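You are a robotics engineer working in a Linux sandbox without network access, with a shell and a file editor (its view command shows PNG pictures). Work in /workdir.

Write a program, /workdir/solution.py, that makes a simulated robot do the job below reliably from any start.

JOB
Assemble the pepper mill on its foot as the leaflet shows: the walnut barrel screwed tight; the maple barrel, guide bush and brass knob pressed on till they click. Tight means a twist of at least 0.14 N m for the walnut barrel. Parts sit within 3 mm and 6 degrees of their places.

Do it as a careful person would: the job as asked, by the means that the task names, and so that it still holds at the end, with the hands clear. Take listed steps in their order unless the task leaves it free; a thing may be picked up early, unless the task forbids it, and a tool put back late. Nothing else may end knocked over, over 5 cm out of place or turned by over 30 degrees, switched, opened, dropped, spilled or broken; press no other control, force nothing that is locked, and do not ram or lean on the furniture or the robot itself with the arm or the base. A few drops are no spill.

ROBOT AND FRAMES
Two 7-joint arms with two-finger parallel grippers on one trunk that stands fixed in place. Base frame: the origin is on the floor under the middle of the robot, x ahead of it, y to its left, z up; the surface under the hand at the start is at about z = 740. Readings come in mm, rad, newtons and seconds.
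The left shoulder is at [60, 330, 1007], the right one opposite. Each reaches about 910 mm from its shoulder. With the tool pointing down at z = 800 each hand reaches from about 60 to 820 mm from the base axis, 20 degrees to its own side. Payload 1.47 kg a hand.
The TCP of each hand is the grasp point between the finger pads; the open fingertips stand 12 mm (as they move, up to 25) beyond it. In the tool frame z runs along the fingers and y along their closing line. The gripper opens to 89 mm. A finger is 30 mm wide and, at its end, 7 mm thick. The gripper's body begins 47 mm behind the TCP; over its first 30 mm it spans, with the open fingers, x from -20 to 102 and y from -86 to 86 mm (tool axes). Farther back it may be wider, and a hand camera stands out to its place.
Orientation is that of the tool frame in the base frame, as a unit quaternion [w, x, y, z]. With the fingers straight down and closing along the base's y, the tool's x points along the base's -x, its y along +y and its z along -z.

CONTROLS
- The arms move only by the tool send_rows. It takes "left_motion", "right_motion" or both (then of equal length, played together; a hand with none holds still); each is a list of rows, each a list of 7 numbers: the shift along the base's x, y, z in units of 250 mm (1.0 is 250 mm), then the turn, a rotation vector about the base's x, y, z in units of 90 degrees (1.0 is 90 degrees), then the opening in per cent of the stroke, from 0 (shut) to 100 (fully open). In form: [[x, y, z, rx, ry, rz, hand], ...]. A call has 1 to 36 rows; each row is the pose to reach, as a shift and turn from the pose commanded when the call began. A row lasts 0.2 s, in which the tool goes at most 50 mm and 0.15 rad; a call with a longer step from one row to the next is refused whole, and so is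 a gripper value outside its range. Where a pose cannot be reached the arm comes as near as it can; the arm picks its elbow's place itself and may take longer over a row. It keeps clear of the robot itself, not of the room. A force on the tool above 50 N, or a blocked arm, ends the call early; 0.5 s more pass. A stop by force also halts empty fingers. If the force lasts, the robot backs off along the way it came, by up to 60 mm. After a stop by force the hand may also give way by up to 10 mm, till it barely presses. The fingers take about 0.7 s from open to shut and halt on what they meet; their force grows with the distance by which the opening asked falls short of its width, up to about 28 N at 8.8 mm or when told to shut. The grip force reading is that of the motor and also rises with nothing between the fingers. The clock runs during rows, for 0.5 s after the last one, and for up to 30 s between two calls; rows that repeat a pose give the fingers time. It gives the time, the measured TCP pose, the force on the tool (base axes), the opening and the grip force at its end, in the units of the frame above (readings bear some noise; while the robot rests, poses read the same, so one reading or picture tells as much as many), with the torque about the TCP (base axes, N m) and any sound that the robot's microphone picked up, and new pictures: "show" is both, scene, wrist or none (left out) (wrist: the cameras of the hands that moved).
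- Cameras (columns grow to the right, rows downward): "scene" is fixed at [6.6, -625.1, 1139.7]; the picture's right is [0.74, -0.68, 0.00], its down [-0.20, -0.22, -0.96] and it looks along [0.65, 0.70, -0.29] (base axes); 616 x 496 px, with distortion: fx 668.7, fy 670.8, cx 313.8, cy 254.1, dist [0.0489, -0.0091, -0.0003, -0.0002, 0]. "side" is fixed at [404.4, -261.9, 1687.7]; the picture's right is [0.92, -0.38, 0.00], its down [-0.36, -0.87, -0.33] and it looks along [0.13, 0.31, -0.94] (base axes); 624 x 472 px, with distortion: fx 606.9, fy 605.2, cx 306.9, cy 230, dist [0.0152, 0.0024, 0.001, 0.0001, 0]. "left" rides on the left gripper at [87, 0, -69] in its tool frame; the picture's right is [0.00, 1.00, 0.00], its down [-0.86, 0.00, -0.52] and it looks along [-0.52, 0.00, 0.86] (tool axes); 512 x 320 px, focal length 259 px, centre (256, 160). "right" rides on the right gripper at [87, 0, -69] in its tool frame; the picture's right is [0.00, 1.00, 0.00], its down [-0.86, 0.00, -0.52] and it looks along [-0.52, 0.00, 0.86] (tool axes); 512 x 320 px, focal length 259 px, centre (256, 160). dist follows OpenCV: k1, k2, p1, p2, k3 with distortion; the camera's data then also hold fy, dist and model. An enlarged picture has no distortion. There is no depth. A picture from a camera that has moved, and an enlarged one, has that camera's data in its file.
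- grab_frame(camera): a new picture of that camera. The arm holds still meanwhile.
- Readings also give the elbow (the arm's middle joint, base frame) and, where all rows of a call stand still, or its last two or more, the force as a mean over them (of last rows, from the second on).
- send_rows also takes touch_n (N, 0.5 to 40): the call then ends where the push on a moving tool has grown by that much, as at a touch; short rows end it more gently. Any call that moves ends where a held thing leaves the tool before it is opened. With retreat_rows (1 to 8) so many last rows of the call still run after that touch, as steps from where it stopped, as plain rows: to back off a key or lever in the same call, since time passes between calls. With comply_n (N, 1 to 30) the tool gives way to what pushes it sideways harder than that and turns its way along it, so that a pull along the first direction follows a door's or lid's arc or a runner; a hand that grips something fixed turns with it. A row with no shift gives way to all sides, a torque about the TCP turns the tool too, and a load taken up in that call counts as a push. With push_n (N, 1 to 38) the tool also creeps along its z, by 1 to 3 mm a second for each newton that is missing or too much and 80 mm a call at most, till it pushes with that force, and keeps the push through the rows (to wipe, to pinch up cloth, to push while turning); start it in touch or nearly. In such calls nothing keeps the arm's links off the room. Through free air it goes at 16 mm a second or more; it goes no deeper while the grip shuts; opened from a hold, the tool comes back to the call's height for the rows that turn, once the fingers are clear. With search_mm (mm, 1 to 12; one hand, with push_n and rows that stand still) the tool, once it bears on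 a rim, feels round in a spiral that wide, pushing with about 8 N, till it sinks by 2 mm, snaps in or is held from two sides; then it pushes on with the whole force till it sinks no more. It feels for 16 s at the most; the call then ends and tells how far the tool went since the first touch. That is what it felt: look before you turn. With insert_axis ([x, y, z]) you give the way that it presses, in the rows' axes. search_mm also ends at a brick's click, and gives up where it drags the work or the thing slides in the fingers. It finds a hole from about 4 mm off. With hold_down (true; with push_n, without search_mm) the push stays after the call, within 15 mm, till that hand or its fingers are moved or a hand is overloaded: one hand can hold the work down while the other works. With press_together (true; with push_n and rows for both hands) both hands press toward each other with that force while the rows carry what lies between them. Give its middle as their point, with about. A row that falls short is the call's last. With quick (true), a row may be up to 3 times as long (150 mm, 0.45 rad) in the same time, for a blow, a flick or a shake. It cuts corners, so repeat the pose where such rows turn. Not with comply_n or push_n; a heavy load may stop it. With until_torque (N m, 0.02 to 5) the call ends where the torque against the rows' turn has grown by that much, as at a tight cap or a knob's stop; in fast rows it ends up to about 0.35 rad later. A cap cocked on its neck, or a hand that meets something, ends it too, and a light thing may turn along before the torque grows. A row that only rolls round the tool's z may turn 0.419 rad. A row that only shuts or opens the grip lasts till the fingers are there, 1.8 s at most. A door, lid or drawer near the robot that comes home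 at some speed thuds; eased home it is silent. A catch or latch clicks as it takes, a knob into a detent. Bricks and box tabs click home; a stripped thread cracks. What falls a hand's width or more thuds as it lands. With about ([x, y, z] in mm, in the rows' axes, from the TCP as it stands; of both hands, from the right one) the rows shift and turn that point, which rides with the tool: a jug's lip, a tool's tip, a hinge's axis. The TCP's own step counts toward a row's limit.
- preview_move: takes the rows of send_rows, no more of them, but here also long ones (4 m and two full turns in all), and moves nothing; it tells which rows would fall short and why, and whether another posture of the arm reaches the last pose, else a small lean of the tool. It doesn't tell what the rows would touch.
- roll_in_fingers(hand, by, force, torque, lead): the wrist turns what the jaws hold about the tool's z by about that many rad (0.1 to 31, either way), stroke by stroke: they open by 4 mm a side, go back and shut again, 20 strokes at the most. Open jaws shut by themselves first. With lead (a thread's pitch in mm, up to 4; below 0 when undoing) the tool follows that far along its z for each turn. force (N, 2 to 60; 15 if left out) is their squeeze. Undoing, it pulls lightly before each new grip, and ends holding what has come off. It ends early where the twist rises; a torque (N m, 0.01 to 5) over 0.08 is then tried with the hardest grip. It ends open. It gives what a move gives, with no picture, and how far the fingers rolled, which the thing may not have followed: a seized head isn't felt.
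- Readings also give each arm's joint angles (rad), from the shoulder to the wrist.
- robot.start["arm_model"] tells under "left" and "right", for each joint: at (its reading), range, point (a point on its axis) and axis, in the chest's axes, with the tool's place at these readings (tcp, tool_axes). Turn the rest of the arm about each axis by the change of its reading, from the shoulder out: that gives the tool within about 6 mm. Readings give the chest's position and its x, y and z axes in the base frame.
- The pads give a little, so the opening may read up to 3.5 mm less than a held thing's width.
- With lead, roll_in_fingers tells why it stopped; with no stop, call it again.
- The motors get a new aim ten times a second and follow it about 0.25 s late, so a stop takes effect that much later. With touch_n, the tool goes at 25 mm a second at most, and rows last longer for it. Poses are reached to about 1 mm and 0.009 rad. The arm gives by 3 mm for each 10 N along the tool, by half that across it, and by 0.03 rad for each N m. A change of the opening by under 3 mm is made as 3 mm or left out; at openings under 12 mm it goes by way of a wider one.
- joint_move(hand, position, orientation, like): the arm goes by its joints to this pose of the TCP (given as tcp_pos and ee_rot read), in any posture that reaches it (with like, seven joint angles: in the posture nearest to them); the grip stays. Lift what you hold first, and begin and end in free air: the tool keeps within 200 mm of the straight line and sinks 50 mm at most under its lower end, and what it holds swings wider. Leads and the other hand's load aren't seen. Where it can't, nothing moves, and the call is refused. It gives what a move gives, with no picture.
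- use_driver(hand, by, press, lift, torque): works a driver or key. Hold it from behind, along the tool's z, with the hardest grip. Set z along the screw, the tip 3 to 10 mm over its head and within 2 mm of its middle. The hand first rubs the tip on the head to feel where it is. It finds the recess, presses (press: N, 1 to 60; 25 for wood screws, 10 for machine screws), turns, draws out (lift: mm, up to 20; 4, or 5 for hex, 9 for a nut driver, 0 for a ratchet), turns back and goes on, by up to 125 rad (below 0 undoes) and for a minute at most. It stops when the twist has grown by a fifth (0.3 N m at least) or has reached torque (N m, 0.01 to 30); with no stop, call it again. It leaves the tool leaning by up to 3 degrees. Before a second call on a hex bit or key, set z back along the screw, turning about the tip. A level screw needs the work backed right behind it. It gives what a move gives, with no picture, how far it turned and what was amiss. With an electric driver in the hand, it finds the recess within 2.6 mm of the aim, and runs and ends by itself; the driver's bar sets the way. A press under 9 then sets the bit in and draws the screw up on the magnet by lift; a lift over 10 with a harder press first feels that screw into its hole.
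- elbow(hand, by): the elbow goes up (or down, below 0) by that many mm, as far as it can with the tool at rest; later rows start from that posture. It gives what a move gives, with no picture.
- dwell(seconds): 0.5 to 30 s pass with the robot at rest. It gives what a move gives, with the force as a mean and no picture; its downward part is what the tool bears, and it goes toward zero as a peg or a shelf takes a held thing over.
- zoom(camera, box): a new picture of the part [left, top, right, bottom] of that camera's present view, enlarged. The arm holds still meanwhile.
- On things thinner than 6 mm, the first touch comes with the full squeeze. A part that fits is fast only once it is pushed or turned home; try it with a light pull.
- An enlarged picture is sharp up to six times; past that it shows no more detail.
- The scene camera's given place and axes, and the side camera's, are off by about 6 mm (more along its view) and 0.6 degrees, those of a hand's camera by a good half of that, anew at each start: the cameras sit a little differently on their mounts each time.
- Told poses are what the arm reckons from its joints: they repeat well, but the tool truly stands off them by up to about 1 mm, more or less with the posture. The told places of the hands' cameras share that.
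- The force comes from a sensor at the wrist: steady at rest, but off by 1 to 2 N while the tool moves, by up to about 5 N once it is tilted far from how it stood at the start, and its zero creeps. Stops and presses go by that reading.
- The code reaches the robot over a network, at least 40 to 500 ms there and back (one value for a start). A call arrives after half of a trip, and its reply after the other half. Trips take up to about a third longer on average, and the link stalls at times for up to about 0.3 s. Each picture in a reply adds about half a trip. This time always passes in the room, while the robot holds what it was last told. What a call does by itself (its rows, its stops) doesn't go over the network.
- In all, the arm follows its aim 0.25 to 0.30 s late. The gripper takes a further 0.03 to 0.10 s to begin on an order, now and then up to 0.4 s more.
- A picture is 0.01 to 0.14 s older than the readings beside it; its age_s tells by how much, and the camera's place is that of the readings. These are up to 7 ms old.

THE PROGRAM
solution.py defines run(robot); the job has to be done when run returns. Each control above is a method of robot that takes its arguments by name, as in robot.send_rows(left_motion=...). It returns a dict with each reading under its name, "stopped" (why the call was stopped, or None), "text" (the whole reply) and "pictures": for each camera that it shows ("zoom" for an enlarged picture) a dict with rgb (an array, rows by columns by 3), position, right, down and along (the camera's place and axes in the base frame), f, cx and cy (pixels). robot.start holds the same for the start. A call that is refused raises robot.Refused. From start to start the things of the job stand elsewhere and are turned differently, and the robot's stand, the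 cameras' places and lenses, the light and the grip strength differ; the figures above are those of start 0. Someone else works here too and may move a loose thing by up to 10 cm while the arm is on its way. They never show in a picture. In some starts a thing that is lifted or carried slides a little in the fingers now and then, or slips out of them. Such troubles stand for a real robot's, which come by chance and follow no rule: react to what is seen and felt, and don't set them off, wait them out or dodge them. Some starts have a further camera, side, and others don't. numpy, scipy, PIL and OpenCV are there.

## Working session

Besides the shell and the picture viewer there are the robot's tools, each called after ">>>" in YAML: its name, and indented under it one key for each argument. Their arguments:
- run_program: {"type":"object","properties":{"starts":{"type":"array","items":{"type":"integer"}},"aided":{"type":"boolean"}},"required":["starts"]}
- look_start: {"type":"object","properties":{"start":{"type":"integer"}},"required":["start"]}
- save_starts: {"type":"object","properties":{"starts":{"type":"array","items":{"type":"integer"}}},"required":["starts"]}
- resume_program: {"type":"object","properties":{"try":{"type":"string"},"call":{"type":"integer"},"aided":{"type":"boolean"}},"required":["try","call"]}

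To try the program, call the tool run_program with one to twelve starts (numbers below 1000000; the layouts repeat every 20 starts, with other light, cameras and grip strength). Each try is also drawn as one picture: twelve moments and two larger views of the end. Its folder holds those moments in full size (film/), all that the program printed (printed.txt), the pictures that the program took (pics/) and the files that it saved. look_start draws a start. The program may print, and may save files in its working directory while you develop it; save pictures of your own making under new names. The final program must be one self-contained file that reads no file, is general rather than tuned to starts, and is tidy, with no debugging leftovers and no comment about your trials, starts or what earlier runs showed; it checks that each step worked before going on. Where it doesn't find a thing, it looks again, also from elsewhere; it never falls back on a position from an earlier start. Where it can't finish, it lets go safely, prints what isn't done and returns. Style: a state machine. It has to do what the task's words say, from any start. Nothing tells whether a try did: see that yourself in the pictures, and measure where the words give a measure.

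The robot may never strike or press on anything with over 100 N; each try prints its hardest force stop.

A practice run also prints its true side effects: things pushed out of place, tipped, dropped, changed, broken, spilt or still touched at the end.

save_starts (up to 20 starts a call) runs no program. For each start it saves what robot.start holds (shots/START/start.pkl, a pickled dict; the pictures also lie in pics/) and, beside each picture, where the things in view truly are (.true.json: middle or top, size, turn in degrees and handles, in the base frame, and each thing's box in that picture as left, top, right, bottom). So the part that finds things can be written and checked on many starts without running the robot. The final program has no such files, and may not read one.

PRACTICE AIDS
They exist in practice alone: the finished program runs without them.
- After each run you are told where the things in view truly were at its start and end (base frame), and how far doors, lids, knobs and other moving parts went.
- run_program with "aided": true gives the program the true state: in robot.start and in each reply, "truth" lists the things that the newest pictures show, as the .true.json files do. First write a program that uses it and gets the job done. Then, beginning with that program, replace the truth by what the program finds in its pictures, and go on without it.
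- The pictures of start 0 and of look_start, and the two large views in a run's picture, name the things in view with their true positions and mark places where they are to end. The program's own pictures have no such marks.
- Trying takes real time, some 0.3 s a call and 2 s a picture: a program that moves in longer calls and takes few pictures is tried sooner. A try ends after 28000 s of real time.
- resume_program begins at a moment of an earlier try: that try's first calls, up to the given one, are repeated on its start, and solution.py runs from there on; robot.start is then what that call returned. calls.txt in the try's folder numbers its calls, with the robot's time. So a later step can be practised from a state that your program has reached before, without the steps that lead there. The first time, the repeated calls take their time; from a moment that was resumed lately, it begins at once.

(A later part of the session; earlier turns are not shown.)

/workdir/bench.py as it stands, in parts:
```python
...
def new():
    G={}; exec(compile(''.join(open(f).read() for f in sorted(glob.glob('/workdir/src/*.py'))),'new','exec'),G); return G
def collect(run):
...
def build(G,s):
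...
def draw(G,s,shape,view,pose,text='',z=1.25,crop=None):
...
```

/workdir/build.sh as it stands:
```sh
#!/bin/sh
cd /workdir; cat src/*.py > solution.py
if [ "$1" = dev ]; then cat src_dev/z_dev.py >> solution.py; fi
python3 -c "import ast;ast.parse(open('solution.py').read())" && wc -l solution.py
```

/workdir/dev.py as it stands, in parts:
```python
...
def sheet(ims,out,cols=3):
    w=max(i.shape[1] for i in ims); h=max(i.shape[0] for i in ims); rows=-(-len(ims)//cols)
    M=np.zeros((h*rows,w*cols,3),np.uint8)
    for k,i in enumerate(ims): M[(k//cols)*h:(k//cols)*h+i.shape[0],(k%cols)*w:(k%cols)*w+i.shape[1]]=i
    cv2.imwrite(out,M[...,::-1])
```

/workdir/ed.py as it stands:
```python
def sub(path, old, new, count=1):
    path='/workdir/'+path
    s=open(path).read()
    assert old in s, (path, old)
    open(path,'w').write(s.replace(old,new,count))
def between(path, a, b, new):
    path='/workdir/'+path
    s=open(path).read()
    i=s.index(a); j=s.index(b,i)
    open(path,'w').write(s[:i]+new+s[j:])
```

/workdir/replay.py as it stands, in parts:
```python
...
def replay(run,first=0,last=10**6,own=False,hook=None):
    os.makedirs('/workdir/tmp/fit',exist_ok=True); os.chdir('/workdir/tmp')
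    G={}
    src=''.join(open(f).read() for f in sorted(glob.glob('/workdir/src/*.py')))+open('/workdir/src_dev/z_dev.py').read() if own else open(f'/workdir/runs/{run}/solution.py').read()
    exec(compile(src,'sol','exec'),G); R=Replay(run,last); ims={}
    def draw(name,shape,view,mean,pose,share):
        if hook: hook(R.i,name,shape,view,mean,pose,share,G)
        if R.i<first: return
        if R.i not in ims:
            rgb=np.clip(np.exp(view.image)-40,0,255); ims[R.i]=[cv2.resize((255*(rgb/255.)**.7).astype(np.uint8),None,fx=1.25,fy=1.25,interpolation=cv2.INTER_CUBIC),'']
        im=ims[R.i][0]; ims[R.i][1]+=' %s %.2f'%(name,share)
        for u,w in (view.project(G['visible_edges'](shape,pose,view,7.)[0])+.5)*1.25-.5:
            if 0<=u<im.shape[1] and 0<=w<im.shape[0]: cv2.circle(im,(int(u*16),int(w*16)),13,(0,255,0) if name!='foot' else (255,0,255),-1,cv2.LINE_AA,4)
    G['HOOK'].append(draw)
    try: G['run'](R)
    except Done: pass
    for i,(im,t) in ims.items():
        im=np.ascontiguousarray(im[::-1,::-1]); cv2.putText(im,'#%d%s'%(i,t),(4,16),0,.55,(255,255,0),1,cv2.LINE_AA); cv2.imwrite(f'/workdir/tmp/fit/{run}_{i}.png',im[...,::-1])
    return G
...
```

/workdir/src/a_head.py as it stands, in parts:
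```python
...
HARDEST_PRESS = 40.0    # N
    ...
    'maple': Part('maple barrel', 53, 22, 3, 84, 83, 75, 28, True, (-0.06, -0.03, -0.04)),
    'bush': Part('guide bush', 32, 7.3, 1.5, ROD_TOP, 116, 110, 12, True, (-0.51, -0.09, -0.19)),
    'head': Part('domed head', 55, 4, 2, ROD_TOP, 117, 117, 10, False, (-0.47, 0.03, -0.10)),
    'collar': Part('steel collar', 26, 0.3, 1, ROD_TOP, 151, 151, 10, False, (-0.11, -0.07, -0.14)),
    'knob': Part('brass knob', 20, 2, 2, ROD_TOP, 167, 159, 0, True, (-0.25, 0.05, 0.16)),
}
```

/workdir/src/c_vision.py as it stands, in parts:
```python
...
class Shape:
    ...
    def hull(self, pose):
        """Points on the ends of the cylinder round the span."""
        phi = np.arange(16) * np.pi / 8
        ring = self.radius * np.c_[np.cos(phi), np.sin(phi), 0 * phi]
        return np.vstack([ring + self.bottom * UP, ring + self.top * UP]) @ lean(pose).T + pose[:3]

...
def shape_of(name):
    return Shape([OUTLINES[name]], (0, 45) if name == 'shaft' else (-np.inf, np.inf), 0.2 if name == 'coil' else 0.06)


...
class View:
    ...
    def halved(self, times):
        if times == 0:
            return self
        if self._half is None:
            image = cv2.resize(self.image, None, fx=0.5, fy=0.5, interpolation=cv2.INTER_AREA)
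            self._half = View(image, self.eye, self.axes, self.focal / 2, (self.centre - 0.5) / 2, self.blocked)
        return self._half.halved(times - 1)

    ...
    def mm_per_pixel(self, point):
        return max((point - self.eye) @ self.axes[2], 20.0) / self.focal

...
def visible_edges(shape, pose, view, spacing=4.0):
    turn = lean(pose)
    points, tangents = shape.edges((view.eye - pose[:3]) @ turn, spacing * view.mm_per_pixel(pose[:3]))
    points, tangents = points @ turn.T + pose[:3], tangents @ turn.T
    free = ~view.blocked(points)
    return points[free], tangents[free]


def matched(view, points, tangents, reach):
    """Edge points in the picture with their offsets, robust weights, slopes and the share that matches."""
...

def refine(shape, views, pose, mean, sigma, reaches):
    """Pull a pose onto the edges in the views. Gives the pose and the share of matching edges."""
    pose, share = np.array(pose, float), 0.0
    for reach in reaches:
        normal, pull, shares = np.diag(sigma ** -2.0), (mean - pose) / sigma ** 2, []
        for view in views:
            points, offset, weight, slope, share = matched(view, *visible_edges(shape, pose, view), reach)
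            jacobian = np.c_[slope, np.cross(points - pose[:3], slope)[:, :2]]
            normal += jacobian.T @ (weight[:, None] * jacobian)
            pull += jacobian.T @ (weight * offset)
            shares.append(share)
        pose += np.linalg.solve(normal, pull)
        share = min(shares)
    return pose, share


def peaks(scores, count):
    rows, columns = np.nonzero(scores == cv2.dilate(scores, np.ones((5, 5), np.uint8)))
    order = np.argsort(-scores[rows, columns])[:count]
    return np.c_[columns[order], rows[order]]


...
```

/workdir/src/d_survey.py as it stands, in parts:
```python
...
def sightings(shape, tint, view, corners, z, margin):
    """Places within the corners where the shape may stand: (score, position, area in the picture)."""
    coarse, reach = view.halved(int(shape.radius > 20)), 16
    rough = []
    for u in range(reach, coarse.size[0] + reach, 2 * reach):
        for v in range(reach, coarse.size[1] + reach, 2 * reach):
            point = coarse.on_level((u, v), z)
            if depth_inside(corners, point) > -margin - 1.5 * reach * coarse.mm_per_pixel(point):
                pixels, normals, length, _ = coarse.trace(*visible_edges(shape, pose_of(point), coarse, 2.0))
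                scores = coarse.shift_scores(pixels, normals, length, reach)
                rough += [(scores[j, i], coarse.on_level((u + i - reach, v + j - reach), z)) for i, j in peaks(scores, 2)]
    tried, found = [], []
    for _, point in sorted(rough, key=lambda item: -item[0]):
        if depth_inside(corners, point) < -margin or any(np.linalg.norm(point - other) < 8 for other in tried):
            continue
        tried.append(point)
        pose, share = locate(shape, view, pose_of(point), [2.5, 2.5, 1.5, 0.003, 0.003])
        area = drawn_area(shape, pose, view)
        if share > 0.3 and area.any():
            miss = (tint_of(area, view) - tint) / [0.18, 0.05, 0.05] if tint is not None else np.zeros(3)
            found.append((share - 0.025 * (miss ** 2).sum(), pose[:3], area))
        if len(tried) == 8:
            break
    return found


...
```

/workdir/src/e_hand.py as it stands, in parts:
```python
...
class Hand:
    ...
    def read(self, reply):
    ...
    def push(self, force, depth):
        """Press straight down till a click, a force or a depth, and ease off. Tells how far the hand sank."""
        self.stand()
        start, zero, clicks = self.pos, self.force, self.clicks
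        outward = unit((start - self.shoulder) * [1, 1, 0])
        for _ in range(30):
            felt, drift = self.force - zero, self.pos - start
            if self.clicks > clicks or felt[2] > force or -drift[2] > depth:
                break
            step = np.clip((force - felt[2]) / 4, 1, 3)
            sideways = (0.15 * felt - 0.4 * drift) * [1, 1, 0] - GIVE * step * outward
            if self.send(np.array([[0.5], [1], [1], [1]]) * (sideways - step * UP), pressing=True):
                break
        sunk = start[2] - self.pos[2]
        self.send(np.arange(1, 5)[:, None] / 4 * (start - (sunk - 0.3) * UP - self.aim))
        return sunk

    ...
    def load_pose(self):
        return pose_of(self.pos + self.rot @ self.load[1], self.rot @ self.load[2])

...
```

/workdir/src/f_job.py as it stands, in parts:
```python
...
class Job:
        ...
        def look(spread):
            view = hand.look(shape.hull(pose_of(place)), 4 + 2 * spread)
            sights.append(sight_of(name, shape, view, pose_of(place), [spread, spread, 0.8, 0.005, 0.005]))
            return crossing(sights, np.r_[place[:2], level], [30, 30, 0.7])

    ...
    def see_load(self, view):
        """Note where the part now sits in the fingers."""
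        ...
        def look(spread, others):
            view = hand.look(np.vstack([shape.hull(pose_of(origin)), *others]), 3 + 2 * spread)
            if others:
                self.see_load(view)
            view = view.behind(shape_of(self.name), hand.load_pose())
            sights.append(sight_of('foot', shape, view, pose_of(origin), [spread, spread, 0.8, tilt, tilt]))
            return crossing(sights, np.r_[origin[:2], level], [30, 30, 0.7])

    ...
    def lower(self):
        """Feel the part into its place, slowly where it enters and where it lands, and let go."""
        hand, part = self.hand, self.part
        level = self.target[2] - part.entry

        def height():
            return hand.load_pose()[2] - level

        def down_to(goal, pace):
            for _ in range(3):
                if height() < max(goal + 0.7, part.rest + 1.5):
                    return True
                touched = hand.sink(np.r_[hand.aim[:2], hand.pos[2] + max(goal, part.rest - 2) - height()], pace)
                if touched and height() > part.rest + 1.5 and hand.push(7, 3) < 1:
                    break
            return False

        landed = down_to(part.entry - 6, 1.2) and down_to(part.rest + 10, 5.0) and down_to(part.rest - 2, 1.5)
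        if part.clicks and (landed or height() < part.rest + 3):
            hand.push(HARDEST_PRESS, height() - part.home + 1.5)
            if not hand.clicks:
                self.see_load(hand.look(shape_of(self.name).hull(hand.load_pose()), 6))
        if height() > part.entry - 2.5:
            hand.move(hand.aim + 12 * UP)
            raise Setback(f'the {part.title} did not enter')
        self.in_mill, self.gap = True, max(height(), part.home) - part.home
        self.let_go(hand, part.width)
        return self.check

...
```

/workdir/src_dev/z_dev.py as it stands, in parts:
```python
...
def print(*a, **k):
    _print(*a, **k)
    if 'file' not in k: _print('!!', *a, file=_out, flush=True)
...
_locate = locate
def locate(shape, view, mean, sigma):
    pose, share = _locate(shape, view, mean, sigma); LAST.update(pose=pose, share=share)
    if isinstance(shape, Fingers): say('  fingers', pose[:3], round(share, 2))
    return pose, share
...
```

View /workdir/tmp/s.png

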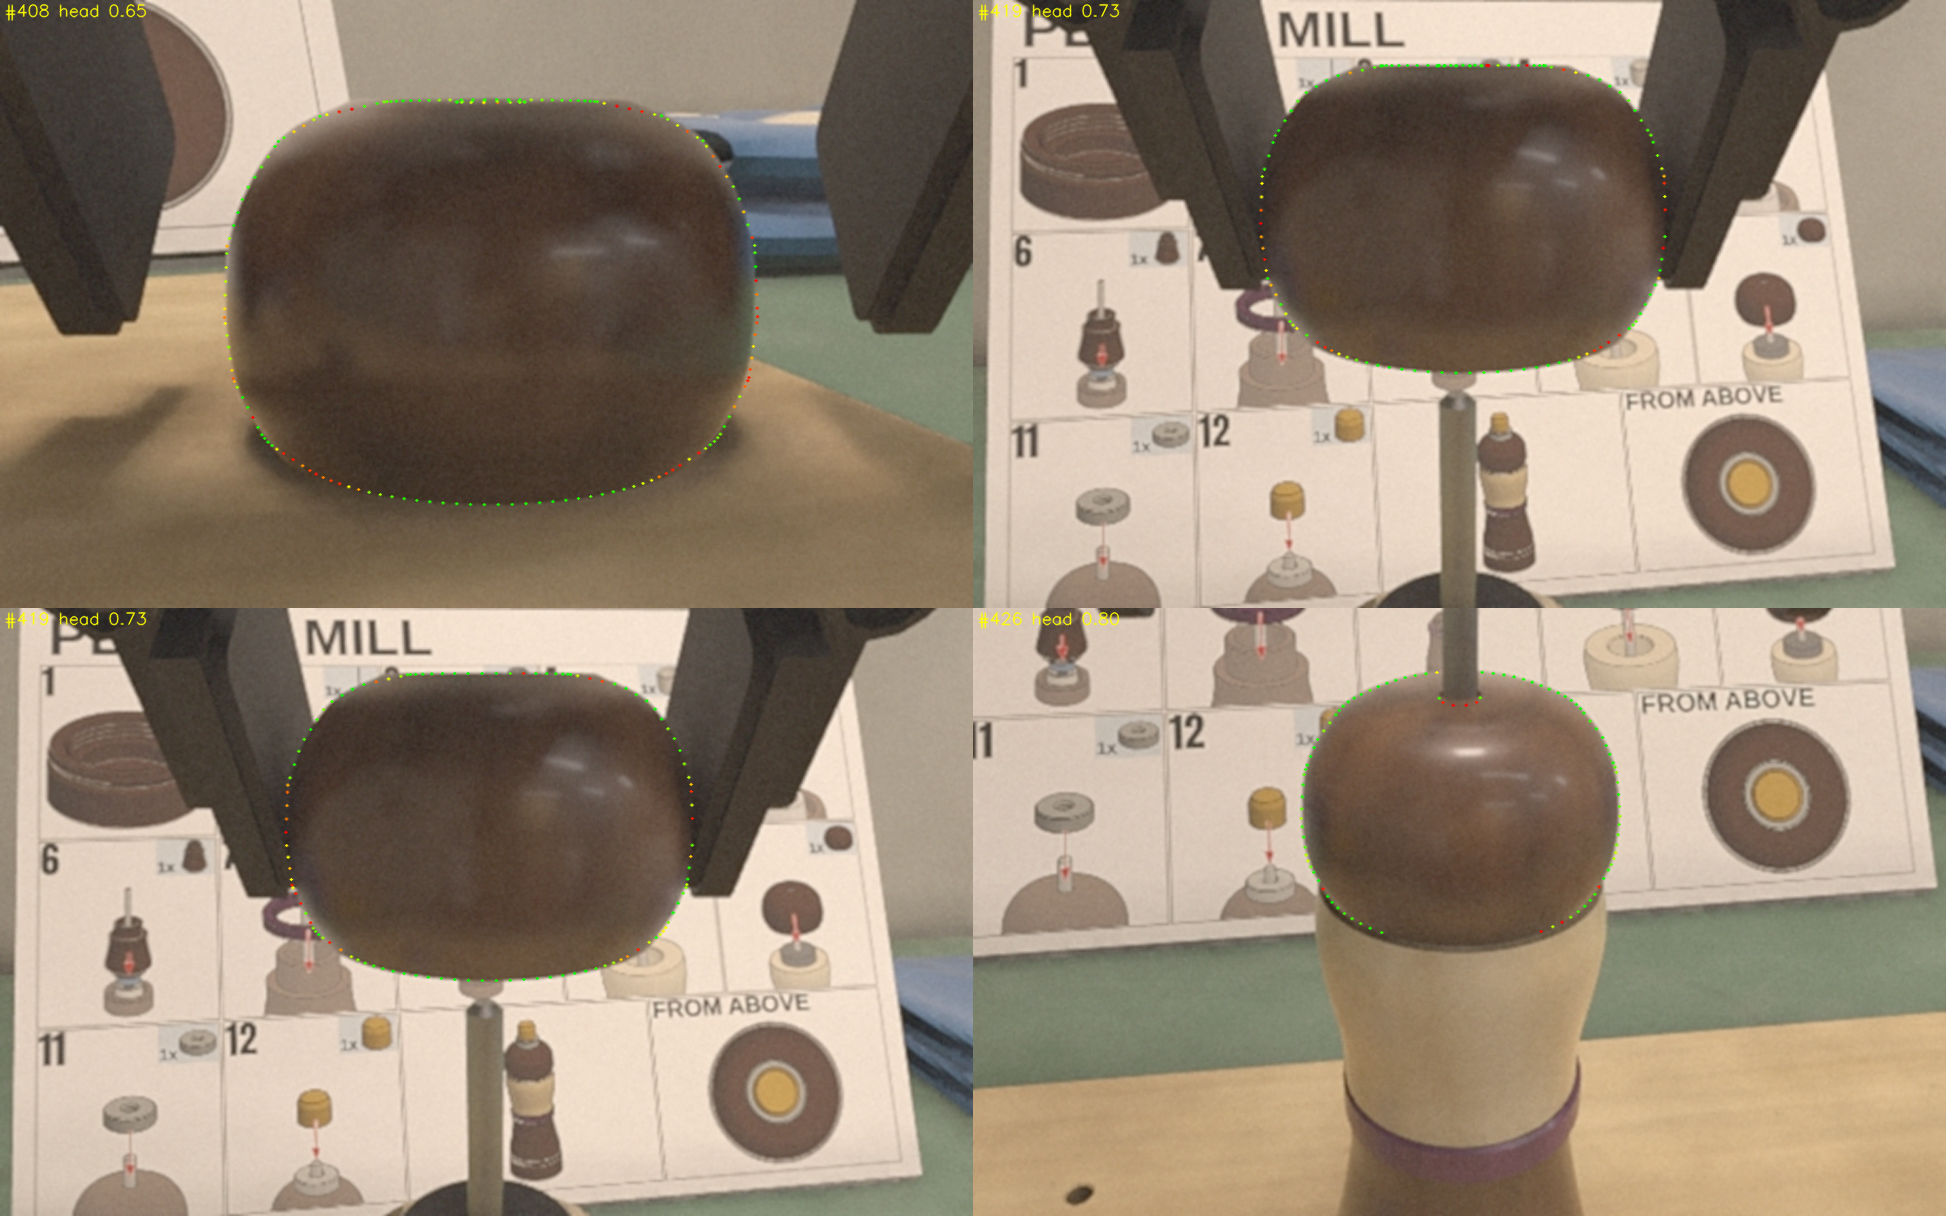

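```bash
cd /workdir && cat > refit.py <<'EOF'
"""refit.py PART RUN...: joint fit of an outline's vertices and the poses, over pick views and in-hand views"""
import sys
from bench import *
np.set_printoptions(precision=2,suppress=True,linewidth=200)
def groups(name,runs):
    out=[]
    for r in runs:
        S=[s for s in collect(r) if s['name']==name and s['tag'][0]=='shape_of']; cur=[]
        for s in S:
            if s['sigma'][2]==0.8 and abs(s['mean'][2]-754)<4:
                if s['sigma'][0]==6: cur=[]
                cur.append(s)
                if len(cur)==3 and np.linalg.norm(cur[0]['pose'][:2]-cur[2]['pose'][:2])<6: out.append(cur)
            elif s['sigma'][2]==1.5 and s['sigma'][3]>.01 and ' t0' in s['true']: out.append([s])
    return out
def refit(G,name,gs,outline,fixed,iters=7,sv=0.35):
    o0=np.array(outline,float); o=o0.copy(); n=len(o)
    views=[[build(G,s)[1] for s in g] for g in gs]
    poses=[[np.r_[g[-1]['mean'][:3] if len(g)==3 else s['pose'][:3],0,0] for s in g] for g in gs]
    for it in range(iters):
        G['OUTLINES'][name]=[tuple(p) for p in o]; shape=G['shape_of'](name)
        N=2*n+sum(3*len(g)+3 for g in gs); A=np.zeros((N,N)); b=np.zeros(N); k=2*n; shares=[]
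        for j in range(n):
            for c in (0,1):
                w=1e6 if (j,c) in fixed else sv**-2
                A[2*j+c,2*j+c]+=w; b[2*j+c]+=w*(o0[j,c]-o[j,c])
        for g,vs,ps in zip(gs,views,poses):
            kc=k+3*len(g); c0=np.mean([p[:3] for p in ps],0)
            if len(g)==3: A[kc+2,kc+2]+=1/.8**2; b[kc+2]+=(754.2-c0[2])/.8**2
            else: A[kc:kc+3,kc:kc+3]+=np.eye(3)/.8**2; b[kc:kc+3]+=(g[0]['mean'][:3]-c0)/.8**2
            for v,p in zip(vs,ps):
                w=(0.05+0.0009*np.linalg.norm(v.eye-p[:3]))**-2; I=np.eye(3)*w
                A[k:k+3,k:k+3]+=I; A[kc:kc+3,kc:kc+3]+=I; A[k:k+3,kc:kc+3]-=I; A[kc:kc+3,k:k+3]-=I
                b[k:k+3]+=w*(c0-p[:3]); b[kc:kc+3]-=w*(c0-p[:3])
                pts,off,wt,slope,share=G['matched'](v,*G['visible_edges'](shape,p,v,3.),5 if it<2 else 3 if it<4 else 2); shares.append(share)
                loc=pts-p[:3]; r=np.hypot(loc[:,0],loc[:,1]); er=loc*[1,1,0]/np.maximum(r,1e-6)[:,None]; q=np.c_[r,loc[:,2]]
                d=np.roll(o,-1,0)-o; t=np.clip(((q[:,None]-o)*d).sum(2)/(d**2).sum(1),0,1); j=np.linalg.norm(o+t[...,None]*d-q[:,None],axis=2).argmin(1); t=t[np.arange(len(j)),j]
                J=np.zeros((len(j),N)); J[:,k:k+3]=slope; ar=np.arange(len(j))
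                for jj,ww in ((j,1-t),((j+1)%n,t)):
                    J[ar,2*jj]+=ww*(slope*er).sum(1); J[ar,2*jj+1]+=ww*slope[:,2]
                wt=wt*.5
                A+=J.T@(wt[:,None]*J); b+=J.T@(wt*off); k+=3
            k+=3
        x=np.linalg.solve(A,b); o+=x[:2*n].reshape(n,2); k=2*n
        for ps in poses:
            for p in ps: p[:3]+=x[k:k+3]; k+=3
            k+=3
    print(name,len(gs),'shares',np.mean(shares).round(3),np.array(shares))
    print([tuple(float(round(v*20)/20) for v in p) for p in o]); print('change',(o-o0).T)
    return o,poses
if __name__=='__main__':
    G=new(); name=sys.argv[1]; o=np.array(G['OUTLINES'][name])
    fixed={(j,1) for j in range(len(o)) if o[j,1] in (0,o[:,1].max())}|{(j,0) for j in range(len(o)) if o[j,0]==0}
    refit(G,name,groups(name,sys.argv[2:]),o,fixed)
EOF
python3 - <<'EOF'
from refit import *
G=new()
o=[(3.4,0),(22.3,0),(24,1.3),(25.4,3),(26.6,5.5),(27.3,8.5),(27.55,12),(27.4,16),(26.7,20.8),(24.8,25.7),(22.8,28.6),(20.5,30.9),(17.7,32.7),(14.3,34),(3.4,34)]
fixed={(0,0),(0,1),(1,1),(13,1),(14,1)}|{(j,1) for j in range(4,10)}
gs=groups('head',['018_start2','018_start3'])
o,poses=refit(G,'head',gs,o,fixed)
from dev import sheet
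ims=[]
for g,ps in zip(gs,poses):
    for s,p in zip(g,ps):
        shape,v=build(G,s); ims.append(draw(G,s,shape,v,p,crop=480)); print(s['i'],p[:3],s['true'])
sheet(ims,'/workdir/tmp/s.png',4)
EOF
```

```text
head 4 shares 0.79 [0.89 0.76 0.75 0.8  0.87 0.8  0.68 0.76]
[(3.4, 0.0), (22.9, 0.0), (23.85, 1.4), (25.0, 3.2), (26.1, 5.5), (27.05, 8.5), (27.35, 12.0), (27.15, 16.0), (26.5, 20.8), (24.6, 25.7), (22.65, 28.55), (20.45, 30.85), (17.65, 32.45), (14.0, 34.0), (3.3, 34.0)]
change [[ 0.    0.59 -0.14 -0.41 -0.48 -0.23 -0.22 -0.25 -0.18 -0.21 -0.13 -0.06 -0.05 -0.29 -0.1 ]
 [ 0.   -0.    0.09  0.21  0.    0.   -0.   -0.    0.   -0.   -0.03 -0.03 -0.26 -0.    0.  ]]
404 [589.82 -88.96 754.08] TRUE [590.0, -90.0] z[754.0, 788.0] t0
406 [589.23 -88.53 753.99] TRUE [590.0, -90.0] z[754.0, 788.0] t0
408 [589.07 -88.68 753.73] TRUE [590.0, -90.0] z[754.0, 788.0] t0
419 [609.47 104.18 933.72] TRUE [610.0, 103.0] z[934.0, 968.0] t0
341 [488.5  -88.67 753.64] TRUE [490.0, -90.0] z[754.0, 788.0] t0
343 [488.24 -88.38 754.19] TRUE [490.0, -90.0] z[754.0, 788.0] t0
345 [488.16 -88.36 753.89] TRUE [490.0, -90.0] z[754.0, 788.0] t0
356 [509.23 107.28 934.34] TRUE [510.0, 106.0] z[935.0, 969.0] t0
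```

View /workdir/tmp/s.png

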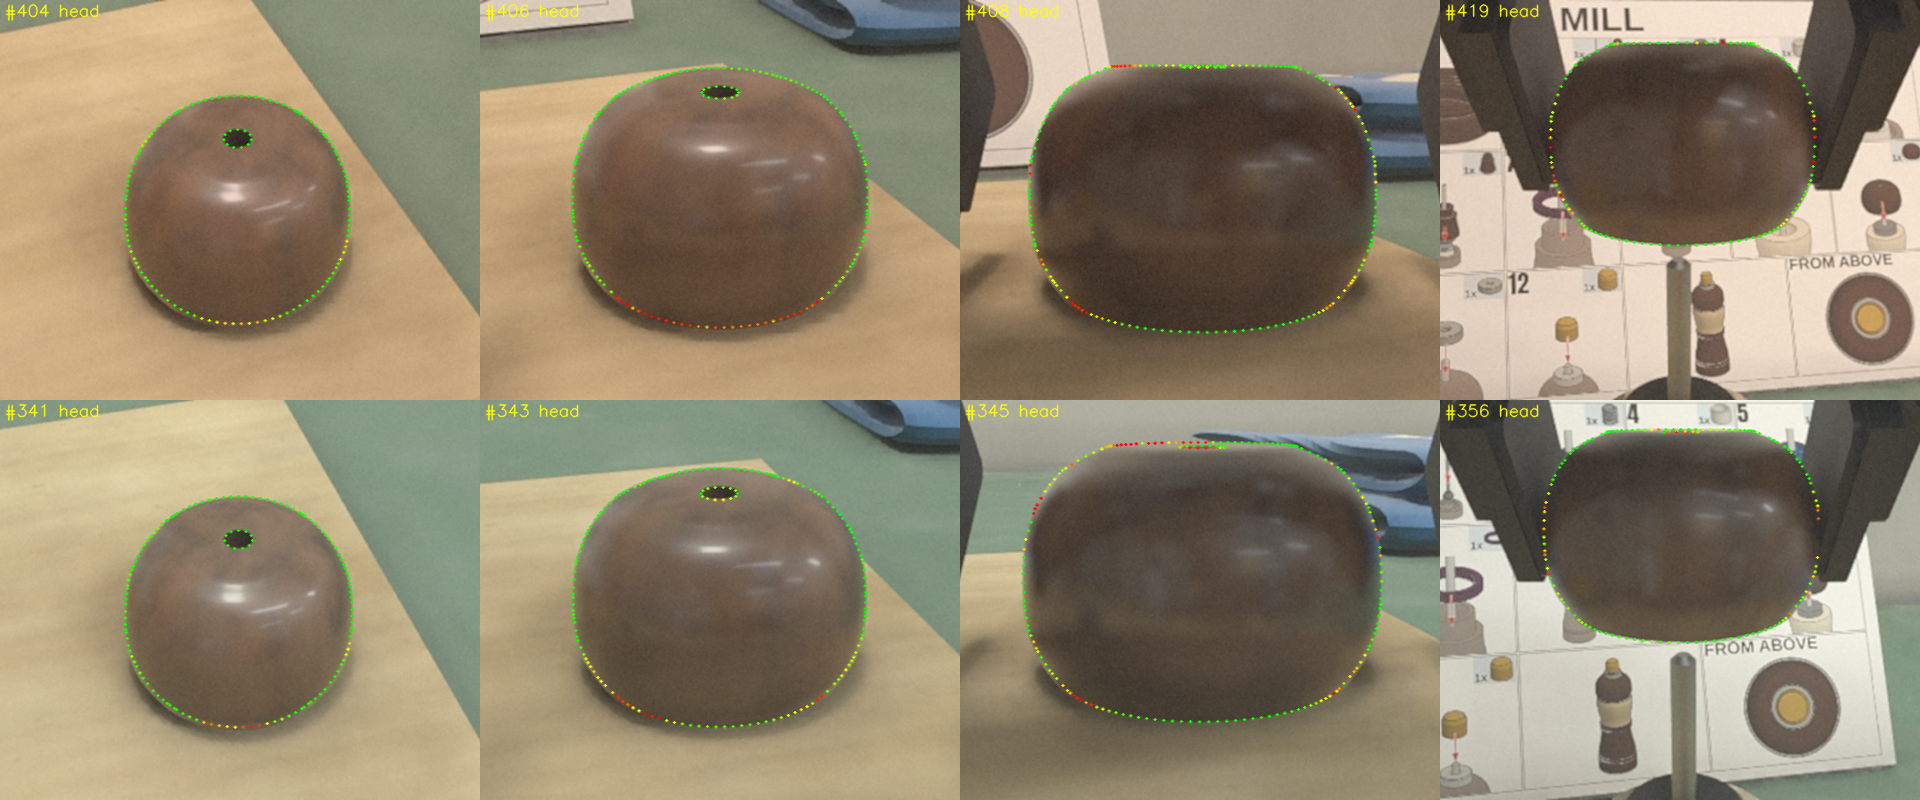

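```bash
cd /workdir && python3 - <<'EOF'
from ed import *
between('src/b_shapes.py',"    'head':","    'collar':","""    'head': [(3.4, 0), (22.9, 0), (25.05, 3.2), (26.2, 5.5), (27.1, 8.5), (27.4, 12), (27.2, 16), (26.5, 20.8),
             (24.6, 25.7), (22.65, 28.55), (20.45, 30.85), (17.65, 32.5), (14, 34), (3.4, 34)],
""")
between('src/c_vision.py',"    best, best_share, best_score = np.array","        score = share - 0.006","""    starts = [(mean + np.r_[shifts[v, u], 0, 0], top) for u, v in peaks(scores.astype(np.float32), 4)]
    starts += [(pose, max(top - 1, finest)) for pose in (mean, starts[0][0])]
    best, best_share, best_score = np.array(mean, float), 0.0, -np.inf
    for pose, first in starts:
        for level in range(first, finest - 1, -1):
            reaches = (3, 3, 2, 2) if level == first else (3, 2, 2)
            pose, share = refine(shape, [view.halved(level)], pose, mean, sigma, reaches)
""")
EOF
cat > cmp.py <<'EOF'
import sys
from bench import *
from multiprocessing import Pool
np.set_printoptions(precision=1,suppress=True,linewidth=200)
G=new()
def one(s):
    shape,v=build(G,s); t=time.time(); p,sh=G['locate'](shape,v,s['mean'],s['sigma']); return p,sh,time.time()-t
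if __name__=='__main__':
    S=[s for r in sys.argv[1:] for s in collect(r)]
    with Pool(2) as P: R=P.map(one,S)
    for s,(p,sh,t) in zip(S,R):
        if abs(sh-s['share'])>.07 or np.linalg.norm(p[:3]-s['pose'][:3])>.8 or sh<.55 or np.linalg.norm(p[3:])>.04:
            print(s['run'],s['i'],s['name'],'old %.2f'%s['share'],s['pose'][:3],np.degrees(s['pose'][3:]),'new %.2f'%sh,p[:3],np.degrees(p[3:]),s['true'])
    print('mean share',np.mean([s['share'] for s in S]),np.mean([r[1] for r in R]),'time',np.mean([r[2] for r in R]))
EOF
export OMP_NUM_THREADS=1; python3 cmp.py 017_start1 017_start2 018_start2 018_start3
```

```text
017_start1 309 foot old 0.15 [560.7   7.8 754.4] [ 0. -0.] new 0.15 [560.7   7.8 754.4] [ 0. -0.] TRUE [448.0, 52.0] z[867.0, 892.0] t0
017_start2 59 coil old 0.69 [485.1 195.5 754.4] [-0.2  0.2] new 0.70 [486.3 196.  753.6] [ 0.3 -0.4] TRUE [485.0, 195.0] z[754.0, 768.0] t0
017_start2 239 foot old 0.64 [608.  104.9 754. ] [0.1 0.2] new 0.75 [607.9 104.3 754.9] [-0.2  0.1] TRUE [609.0, 105.0] z[754.0, 778.0] t0
017_start2 253 foot old 0.49 [609.3 106.6 754. ] [-0.3  0.1] new 0.53 [609.3 106.6 754. ] [-0.4  0.1] TRUE [609.0, 105.0] z[754.0, 778.0] t0
017_start2 273 foot old 0.63 [607.  104.5 753.6] [-0.1  0.1] new 0.72 [607.3 104.1 754.6] [-0.1 -0.1] TRUE [608.0, 105.0] z[754.0, 778.0] t0
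017_start2 287 foot old 0.47 [609.1 106.4 754.2] [-0.2  0.1] new 0.42 [609.3 106.  753.9] [-0.4 -0.1] TRUE [608.0, 105.0] z[754.0, 778.0] t0
018_start2 334 bush old 0.59 [608.8 105.2 866.2] [-0.6  2.3] new 0.59 [608.8 105.2 866.2] [-0.6  2.3] TRUE [610.0, 104.0] z[865.0, 883.0] t2
018_start2 337 bush old 0.60 [610.1 105.  865.5] [-1.7 -2.5] new 0.60 [610.1 105.  865.5] [-1.7 -2.5] TRUE [610.0, 104.0] z[866.0, 882.0] t0
018_start2 356 head old 0.92 [591.3 -89.4 753. ] [-0.1 -0.1] new 0.92 [590.5 -89.1 753.5] [-0.1  0.1] TRUE [590.0, -90.0] z[754.0, 788.0] t0
018_start2 358 head old 0.31 [583.6 -86.5 755.4] [-0.  0.] new 0.77 [589.3 -88.3 754.4] [-0.2 -0.3] TRUE [590.0, -90.0] z[754.0, 788.0] t0
018_start2 369 head old 0.91 [591.2 -89.5 753.3] [-0.1 -0. ] new 0.90 [590.5 -89.2 753.7] [-0.   0.1] TRUE [590.0, -90.0] z[754.0, 788.0] t0
018_start2 371 head old 0.32 [583.5 -86.4 755.1] [-0.1  0.2] new 0.74 [588.9 -88.3 754.3] [-0.2 -0.2] TRUE [590.0, -90.0] z[754.0, 788.0] t0
018_start2 382 head old 0.73 [588.4 -88.1 755.6] [-0.1 -0.1] new 0.91 [590.7 -89.  753.8] [-0.   0.1] TRUE [590.0, -90.0] z[754.0, 788.0] t0
018_start2 384 head old 0.41 [582.1 -85.8 756.6] [-0.3 -0.4] new 0.77 [589.2 -88.7 754.1] [-0.1 -0.3] TRUE [590.0, -90.0] z[754.0, 788.0] t0
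018_start2 395 head old 0.25 [585.8 -87.2 755.9] [-0.  -0.1] new 0.90 [590.7 -88.8 753.7] [-0.1  0.1] TRUE [590.0, -90.0] z[754.0, 788.0] t0
018_start2 404 head old 0.91 [591.2 -89.5 753.1] [-0.1 -0. ] new 0.91 [590.5 -89.3 753.5] [-0.   0.1] TRUE [590.0, -90.0] z[754.0, 788.0] t0
018_start2 406 head old 0.75 [590.1 -88.9 754. ] [-0.1 -0.1] new 0.78 [588.9 -88.4 754.1] [-0.2 -0.3] TRUE [590.0, -90.0] z[754.0, 788.0] t0
018_start2 408 head old 0.65 [588.6 -88.6 753.8] [-0.2 -0.2] new 0.78 [588.8 -88.6 753.7] [0.  0.3] TRUE [590.0, -90.0] z[754.0, 788.0] t0
018_start2 419 head old 0.73 [609.7 104.2 934. ] [-0.1 -1.5] new 0.81 [609.2 104.2 933.6] [0.2 0.5] TRUE [610.0, 103.0] z[934.0, 968.0] t0
018_start2 419 head old 0.73 [608.9 104.4 933.9] [ 0.1 -0.2] new 0.80 [609.6 104.2 933.7] [ 0.1 -0.2] TRUE [610.0, 103.0] z[934.0, 968.0] t0
018_start2 426 head old 0.80 [609.7 105.  871. ] [-0.8 -2.7] new 0.88 [609.4 105.1 871. ] [-0.2  0.8] TRUE [610.0, 104.0] z[871.0, 905.0] t0
018_start2 440 foot old 0.82 [608.4 103.7 923.3] [-0.5 -0.5] new 0.85 [611.1 103.8 921.8] [ 0.2 -0.2] TRUE [610.0, 104.0] z[754.0, 778.0] t0
018_start2 454 knob old 0.78 [563.1 289.  754.7] [ 0.3 -0. ] new 0.90 [564.4 290.2 753.3] [0.1 0.2] TRUE [565.0, 290.0] z[754.0, 773.0] t0
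018_start2 469 knob old 0.89 [611.7 104.5 934.6] [ 1.  -2.2] new 0.89 [611.7 104.5 934.6] [ 1.  -2.2] TRUE [610.0, 103.0] z[934.0, 954.0] t0
018_start2 485 foot old 0.43 [609.4 103.7 753.4] [ 0.2 -0.5] new 0.78 [608.7 103.7 754.2] [0.1 0. ] TRUE [610.0, 104.0] z[754.0, 778.0] t0
018_start2 493 foot old 0.40 [609.4 104.2 753.6] [ 0.3 -0.4] new 0.45 [609.  103.7 753.9] [ 0.2 -0.4] TRUE [610.0, 104.0] z[754.0, 778.0] t0
018_start2 501 foot old 0.46 [609.6 103.7 753.8] [ 0.2 -0.4] new 0.80 [609.1 103.6 754.3] [0. 0.] TRUE [610.0, 104.0] z[754.0, 778.0] t0
018_start2 515 foot old 0.45 [609.5 104.  753.8] [ 0.1 -0.4] new 0.79 [609.  103.  754.4] [-0.3  0. ] TRUE [610.0, 104.0] z[754.0, 778.0] t0
018_start2 523 foot old 0.43 [609.1 104.1 753.9] [ 0.1 -0.4] new 0.78 [608.9 103.3 754.4] [-0.3  0. ] TRUE [610.0, 104.0] z[754.0, 778.0] t0
018_start2 531 foot old 0.47 [609.5 104.  754. ] [ 0.1 -0.4] new 0.74 [609.1 103.3 754.3] [-0.3 -0.1] TRUE [610.0, 104.0] z[754.0, 778.0] t0
018_start3 328 head old 0.93 [490.3 -89.3 752.6] [-0.1 -0. ] new 0.93 [489.5 -89.1 753.1] [-0.   0.1] TRUE [490.0, -90.0] z[754.0, 788.0] t0
018_start3 330 head old 0.37 [481.9 -86.6 755.9] [-0.1 -0.3] new 0.79 [488.2 -88.6 753.8] [-0.1 -0.3] TRUE [490.0, -90.0] z[754.0, 788.0] t0
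018_start3 341 head old 0.92 [490.1 -89.1 752.5] [-0.1  0. ] new 0.92 [489.4 -88.9 752.9] [-0.   0.2] TRUE [490.0, -90.0] z[754.0, 788.0] t0
018_start3 343 head old 0.78 [489.6 -88.7 754.1] [ 0.  -0.1] new 0.80 [488.4 -88.4 754.2] [-0.  -0.3] TRUE [490.0, -90.0] z[754.0, 788.0] t0
018_start3 345 head old 0.61 [488.8 -88.5 753.2] [0.1 0.4] new 0.66 [488.4 -88.5 753.8] [-0.2 -0.1] TRUE [490.0, -90.0] z[754.0, 788.0] t0
018_start3 356 head old 0.71 [508.5 107.3 934.5] [ 0.3 -0. ] new 0.83 [508.5 107.3 934.4] [0.1 1. ] TRUE [510.0, 106.0] z[935.0, 969.0] t0
018_start3 363 head old 0.65 [508.8 107.6 871.3] [ 0.5 -5.4] new 0.77 [508.7 107.5 871.3] [0.1 0.4] TRUE [511.0, 107.0] z[871.0, 905.0] t0
018_start3 377 head old 0.67 [508.6 107.7 871.3] [ 0.6 -5.6] new 0.80 [508.4 107.6 871.3] [0.2 0.2] TRUE [510.0, 107.0] z[871.0, 905.0] t0
018_start3 391 head old 0.66 [508.6 107.6 871.2] [ 0.8 -5.7] new 0.83 [508.5 107.6 871.2] [0.3 0.6] TRUE [510.0, 107.0] z[871.0, 905.0] t0
018_start3 404 head old 0.66 [508.6 107.7 871.1] [ 0.6 -5.6] new 0.81 [508.4 107.7 871. ] [0.2 0.3] TRUE [510.0, 107.0] z[871.0, 905.0] t0
mean share 0.7779891115838912 0.7925068065531291 time 0.13569496210883644
```

```bash
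cd /workdir && python3 - <<'EOF'
from ed import *
s=open('src/c_vision.py').read()
i=s.index("    starts = [(mean + np.r_[shifts")
s=s[:i]+'''
    def fit(pose, first):
        for level in range(first, finest - 1, -1):
            reaches = (3, 3, 2, 2) if level == first else (3, 2, 2)
            pose, share = refine(shape, view.halved(level), pose, mean, sigma, reaches)
        return share - 0.006 * (((pose - mean) / sigma) ** 2).sum(), pose, share

    starts = [mean + np.r_[shifts[v, u], 0, 0] for u, v in peaks(scores.astype(np.float32), 4)]
    fits = [fit(pose, top) for pose in starts] + [fit(pose, max(top - 1, finest)) for pose in (mean, starts[0])]
    _, best, share = max(fits, key=lambda found: found[0])
    if thorough and share < 0.8:
        step = 3 * view.halved(finest).mm_per_pixel(middle)
        deeper = (middle - view.eye) * min(step / max(shape.radius, (shape.top - shape.bottom) / 2), 0.03)
        hops = (deeper, step * view.axes[1], step * view.axes[0])
        fits += [fit(np.r_[best[:3] + sign * hop, mean[3:]], finest) for hop in hops for sign in (1, -1)]
    return max(fits, key=lambda found: found[0])[1:]
'''
s=s.replace("def locate(shape, view, mean, sigma):","def locate(shape, view, mean, sigma, thorough=True):")
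a=s.index("def refine("); b=s.index("def peaks(")
s=s[:a]+'''def refine(shape, view, pose, mean, sigma, reaches):
    """Pull a pose onto the edges in a view. Gives the pose and the share of its edges that match."""
    share = 0.0
    for reach in reaches:
        points, offset, weight, slope, share = matched(view, *visible_edges(shape, pose, view), reach)
        jacobian = np.c_[slope, np.cross(points - pose[:3], slope)[:, :2]]
        pose = pose + np.linalg.solve(np.diag(sigma ** -2.0) + jacobian.T @ (weight[:, None] * jacobian),
                                      (mean - pose) / sigma ** 2 + jacobian.T @ (weight * offset))
    return pose, share


'''+s[b:]
open('src/c_vision.py','w').write(s)
sub('src/d_survey.py',"[2.5, 2.5, 1.5, 0.003, 0.003])","[2.5, 2.5, 1.5, 0.003, 0.003], thorough=False)")
sub('src_dev/z_dev.py',"def locate(shape, view, mean, sigma):\n    pose, share = _locate(shape, view, mean, sigma)","def locate(shape, view, mean, sigma, **k):\n    pose, share = _locate(shape, view, mean, sigma, **k)")
EOF
export OMP_NUM_THREADS=1; python3 cmp.py 017_start1 017_start2 018_start2 018_start3 | grep -v " head "
```

```text
017_start1 72 coil old 0.59 [559.1   6.9 935.6] [ 2.  -0.2] new 0.60 [559.5   6.9 935.5] [ 2.4 -0.2] TRUE [561.0, 5.0] z[934.0, 948.0] t0
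017_start1 309 foot old 0.15 [560.7   7.8 754.4] [ 0. -0.] new 0.15 [560.5   8.  754.5] [ 0. -0.] TRUE [448.0, 52.0] z[867.0, 892.0] t0
017_start2 239 foot old 0.64 [608.  104.9 754. ] [0.1 0.2] new 0.75 [607.9 104.3 754.9] [-0.2  0.1] TRUE [609.0, 105.0] z[754.0, 778.0] t0
017_start2 253 foot old 0.49 [609.3 106.6 754. ] [-0.3  0.1] new 0.53 [609.3 106.6 754. ] [-0.4  0.1] TRUE [609.0, 105.0] z[754.0, 778.0] t0
017_start2 273 foot old 0.63 [607.  104.5 753.6] [-0.1  0.1] new 0.72 [607.3 104.1 754.6] [-0.1 -0.1] TRUE [608.0, 105.0] z[754.0, 778.0] t0
017_start2 287 foot old 0.47 [609.1 106.4 754.2] [-0.2  0.1] new 0.53 [609.2 105.9 753.3] [0.1 0.1] TRUE [608.0, 105.0] z[754.0, 778.0] t0
018_start2 334 bush old 0.59 [608.8 105.2 866.2] [-0.6  2.3] new 0.59 [608.8 105.2 866.2] [-0.6  2.3] TRUE [610.0, 104.0] z[865.0, 883.0] t2
018_start2 337 bush old 0.60 [610.1 105.  865.5] [-1.7 -2.5] new 0.74 [610.1 105.  865.7] [-0.2  0.4] TRUE [610.0, 104.0] z[866.0, 882.0] t0
018_start2 440 foot old 0.82 [608.4 103.7 923.3] [-0.5 -0.5] new 0.85 [611.1 103.8 921.8] [ 0.2 -0.2] TRUE [610.0, 104.0] z[754.0, 778.0] t0
018_start2 454 knob old 0.78 [563.1 289.  754.7] [ 0.3 -0. ] new 0.90 [564.4 290.2 753.3] [0.1 0.2] TRUE [565.0, 290.0] z[754.0, 773.0] t0
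018_start2 456 knob old 0.80 [563.5 289.5 754.7] [ 0.3 -0.2] new 0.82 [564.6 290.5 754.2] [0.1 0.1] TRUE [565.0, 290.0] z[754.0, 773.0] t0
018_start2 464 foot old 0.55 [606.4 103.5 923.7] [ 0.  -1.8] new 0.81 [610.2 103.9 922.4] [-0.3  0.3] TRUE [610.0, 104.0] z[754.0, 778.0] t0
018_start2 466 foot old 0.60 [609.3 103.7 923.3] [-0.2  0.4] new 0.74 [610.1 104.2 922.7] [-0.   0.5] TRUE [610.0, 104.0] z[754.0, 778.0] t0
018_start2 469 knob old 0.89 [611.7 104.5 934.6] [ 1.  -2.2] new 0.89 [611.7 104.5 934.6] [ 1.  -2.2] TRUE [610.0, 103.0] z[934.0, 954.0] t0
018_start2 485 foot old 0.43 [609.4 103.7 753.4] [ 0.2 -0.5] new 0.78 [608.7 103.7 754.2] [0.1 0. ] TRUE [610.0, 104.0] z[754.0, 778.0] t0
018_start2 493 foot old 0.40 [609.4 104.2 753.6] [ 0.3 -0.4] new 0.80 [609.  103.8 754.3] [0.1 0. ] TRUE [610.0, 104.0] z[754.0, 778.0] t0
018_start2 501 foot old 0.46 [609.6 103.7 753.8] [ 0.2 -0.4] new 0.80 [609.1 103.6 754.3] [0.1 0. ] TRUE [610.0, 104.0] z[754.0, 778.0] t0
018_start2 515 foot old 0.45 [609.5 104.  753.8] [ 0.1 -0.4] new 0.79 [609.  103.  754.4] [-0.3  0. ] TRUE [610.0, 104.0] z[754.0, 778.0] t0
018_start2 523 foot old 0.43 [609.1 104.1 753.9] [ 0.1 -0.4] new 0.78 [608.8 103.3 754.5] [-0.3  0. ] TRUE [610.0, 104.0] z[754.0, 778.0] t0
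018_start2 531 foot old 0.47 [609.5 104.  754. ] [ 0.1 -0.4] new 0.79 [608.9 103.1 754.4] [-0.3 -0. ] TRUE [610.0, 104.0] z[754.0, 778.0] t0
018_start3 57 coil old 0.67 [386.6 195.7 753.7] [-0.2  0.3] new 0.68 [385.8 195.4 754.7] [-0.2  0.1] TRUE [385.0, 195.0] z[754.0, 768.0] t0
mean share 0.7779891115838912 0.7956908908699287 time 0.20240747563979206
```

```bash
cd /workdir && python3 - <<'EOF'
from ed import *
sub('src/a_head.py',"ROD_TOP, 116, 110","ROD_TOP, 112, 110")
sub('src/a_head.py',"ROD_TOP, 167, 159","ROD_TOP, 161, 159")
sub('src/f_job.py','''        if part.clicks and (landed or height() < part.rest + 3):
            hand.push(HARDEST_PRESS, height() - part.home + 1.5)
            if not hand.clicks:
                self.see_load(hand.look(shape_of(self.name).hull(hand.load_pose()), 6))
        if height() > part.entry - 2.5:
''','''        if landed and part.rest > part.home + 5:
            hand.push(16, height() - part.home + 1.5)
        if not landed and height() > part.entry - 2.5:
''')
sub('src/c_vision.py',"0.2 if name == 'coil' else 0.06)","0.2 if name in ('coil', 'knob') else 0.06)")
sub('src/e_hand.py',"np.clip((force - felt[2]) / 4, 1, 3)","np.clip((force - felt[2]) / 3, 1, 4)")
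EOF
./build.sh dev
```

```text
1240 solution.py
```

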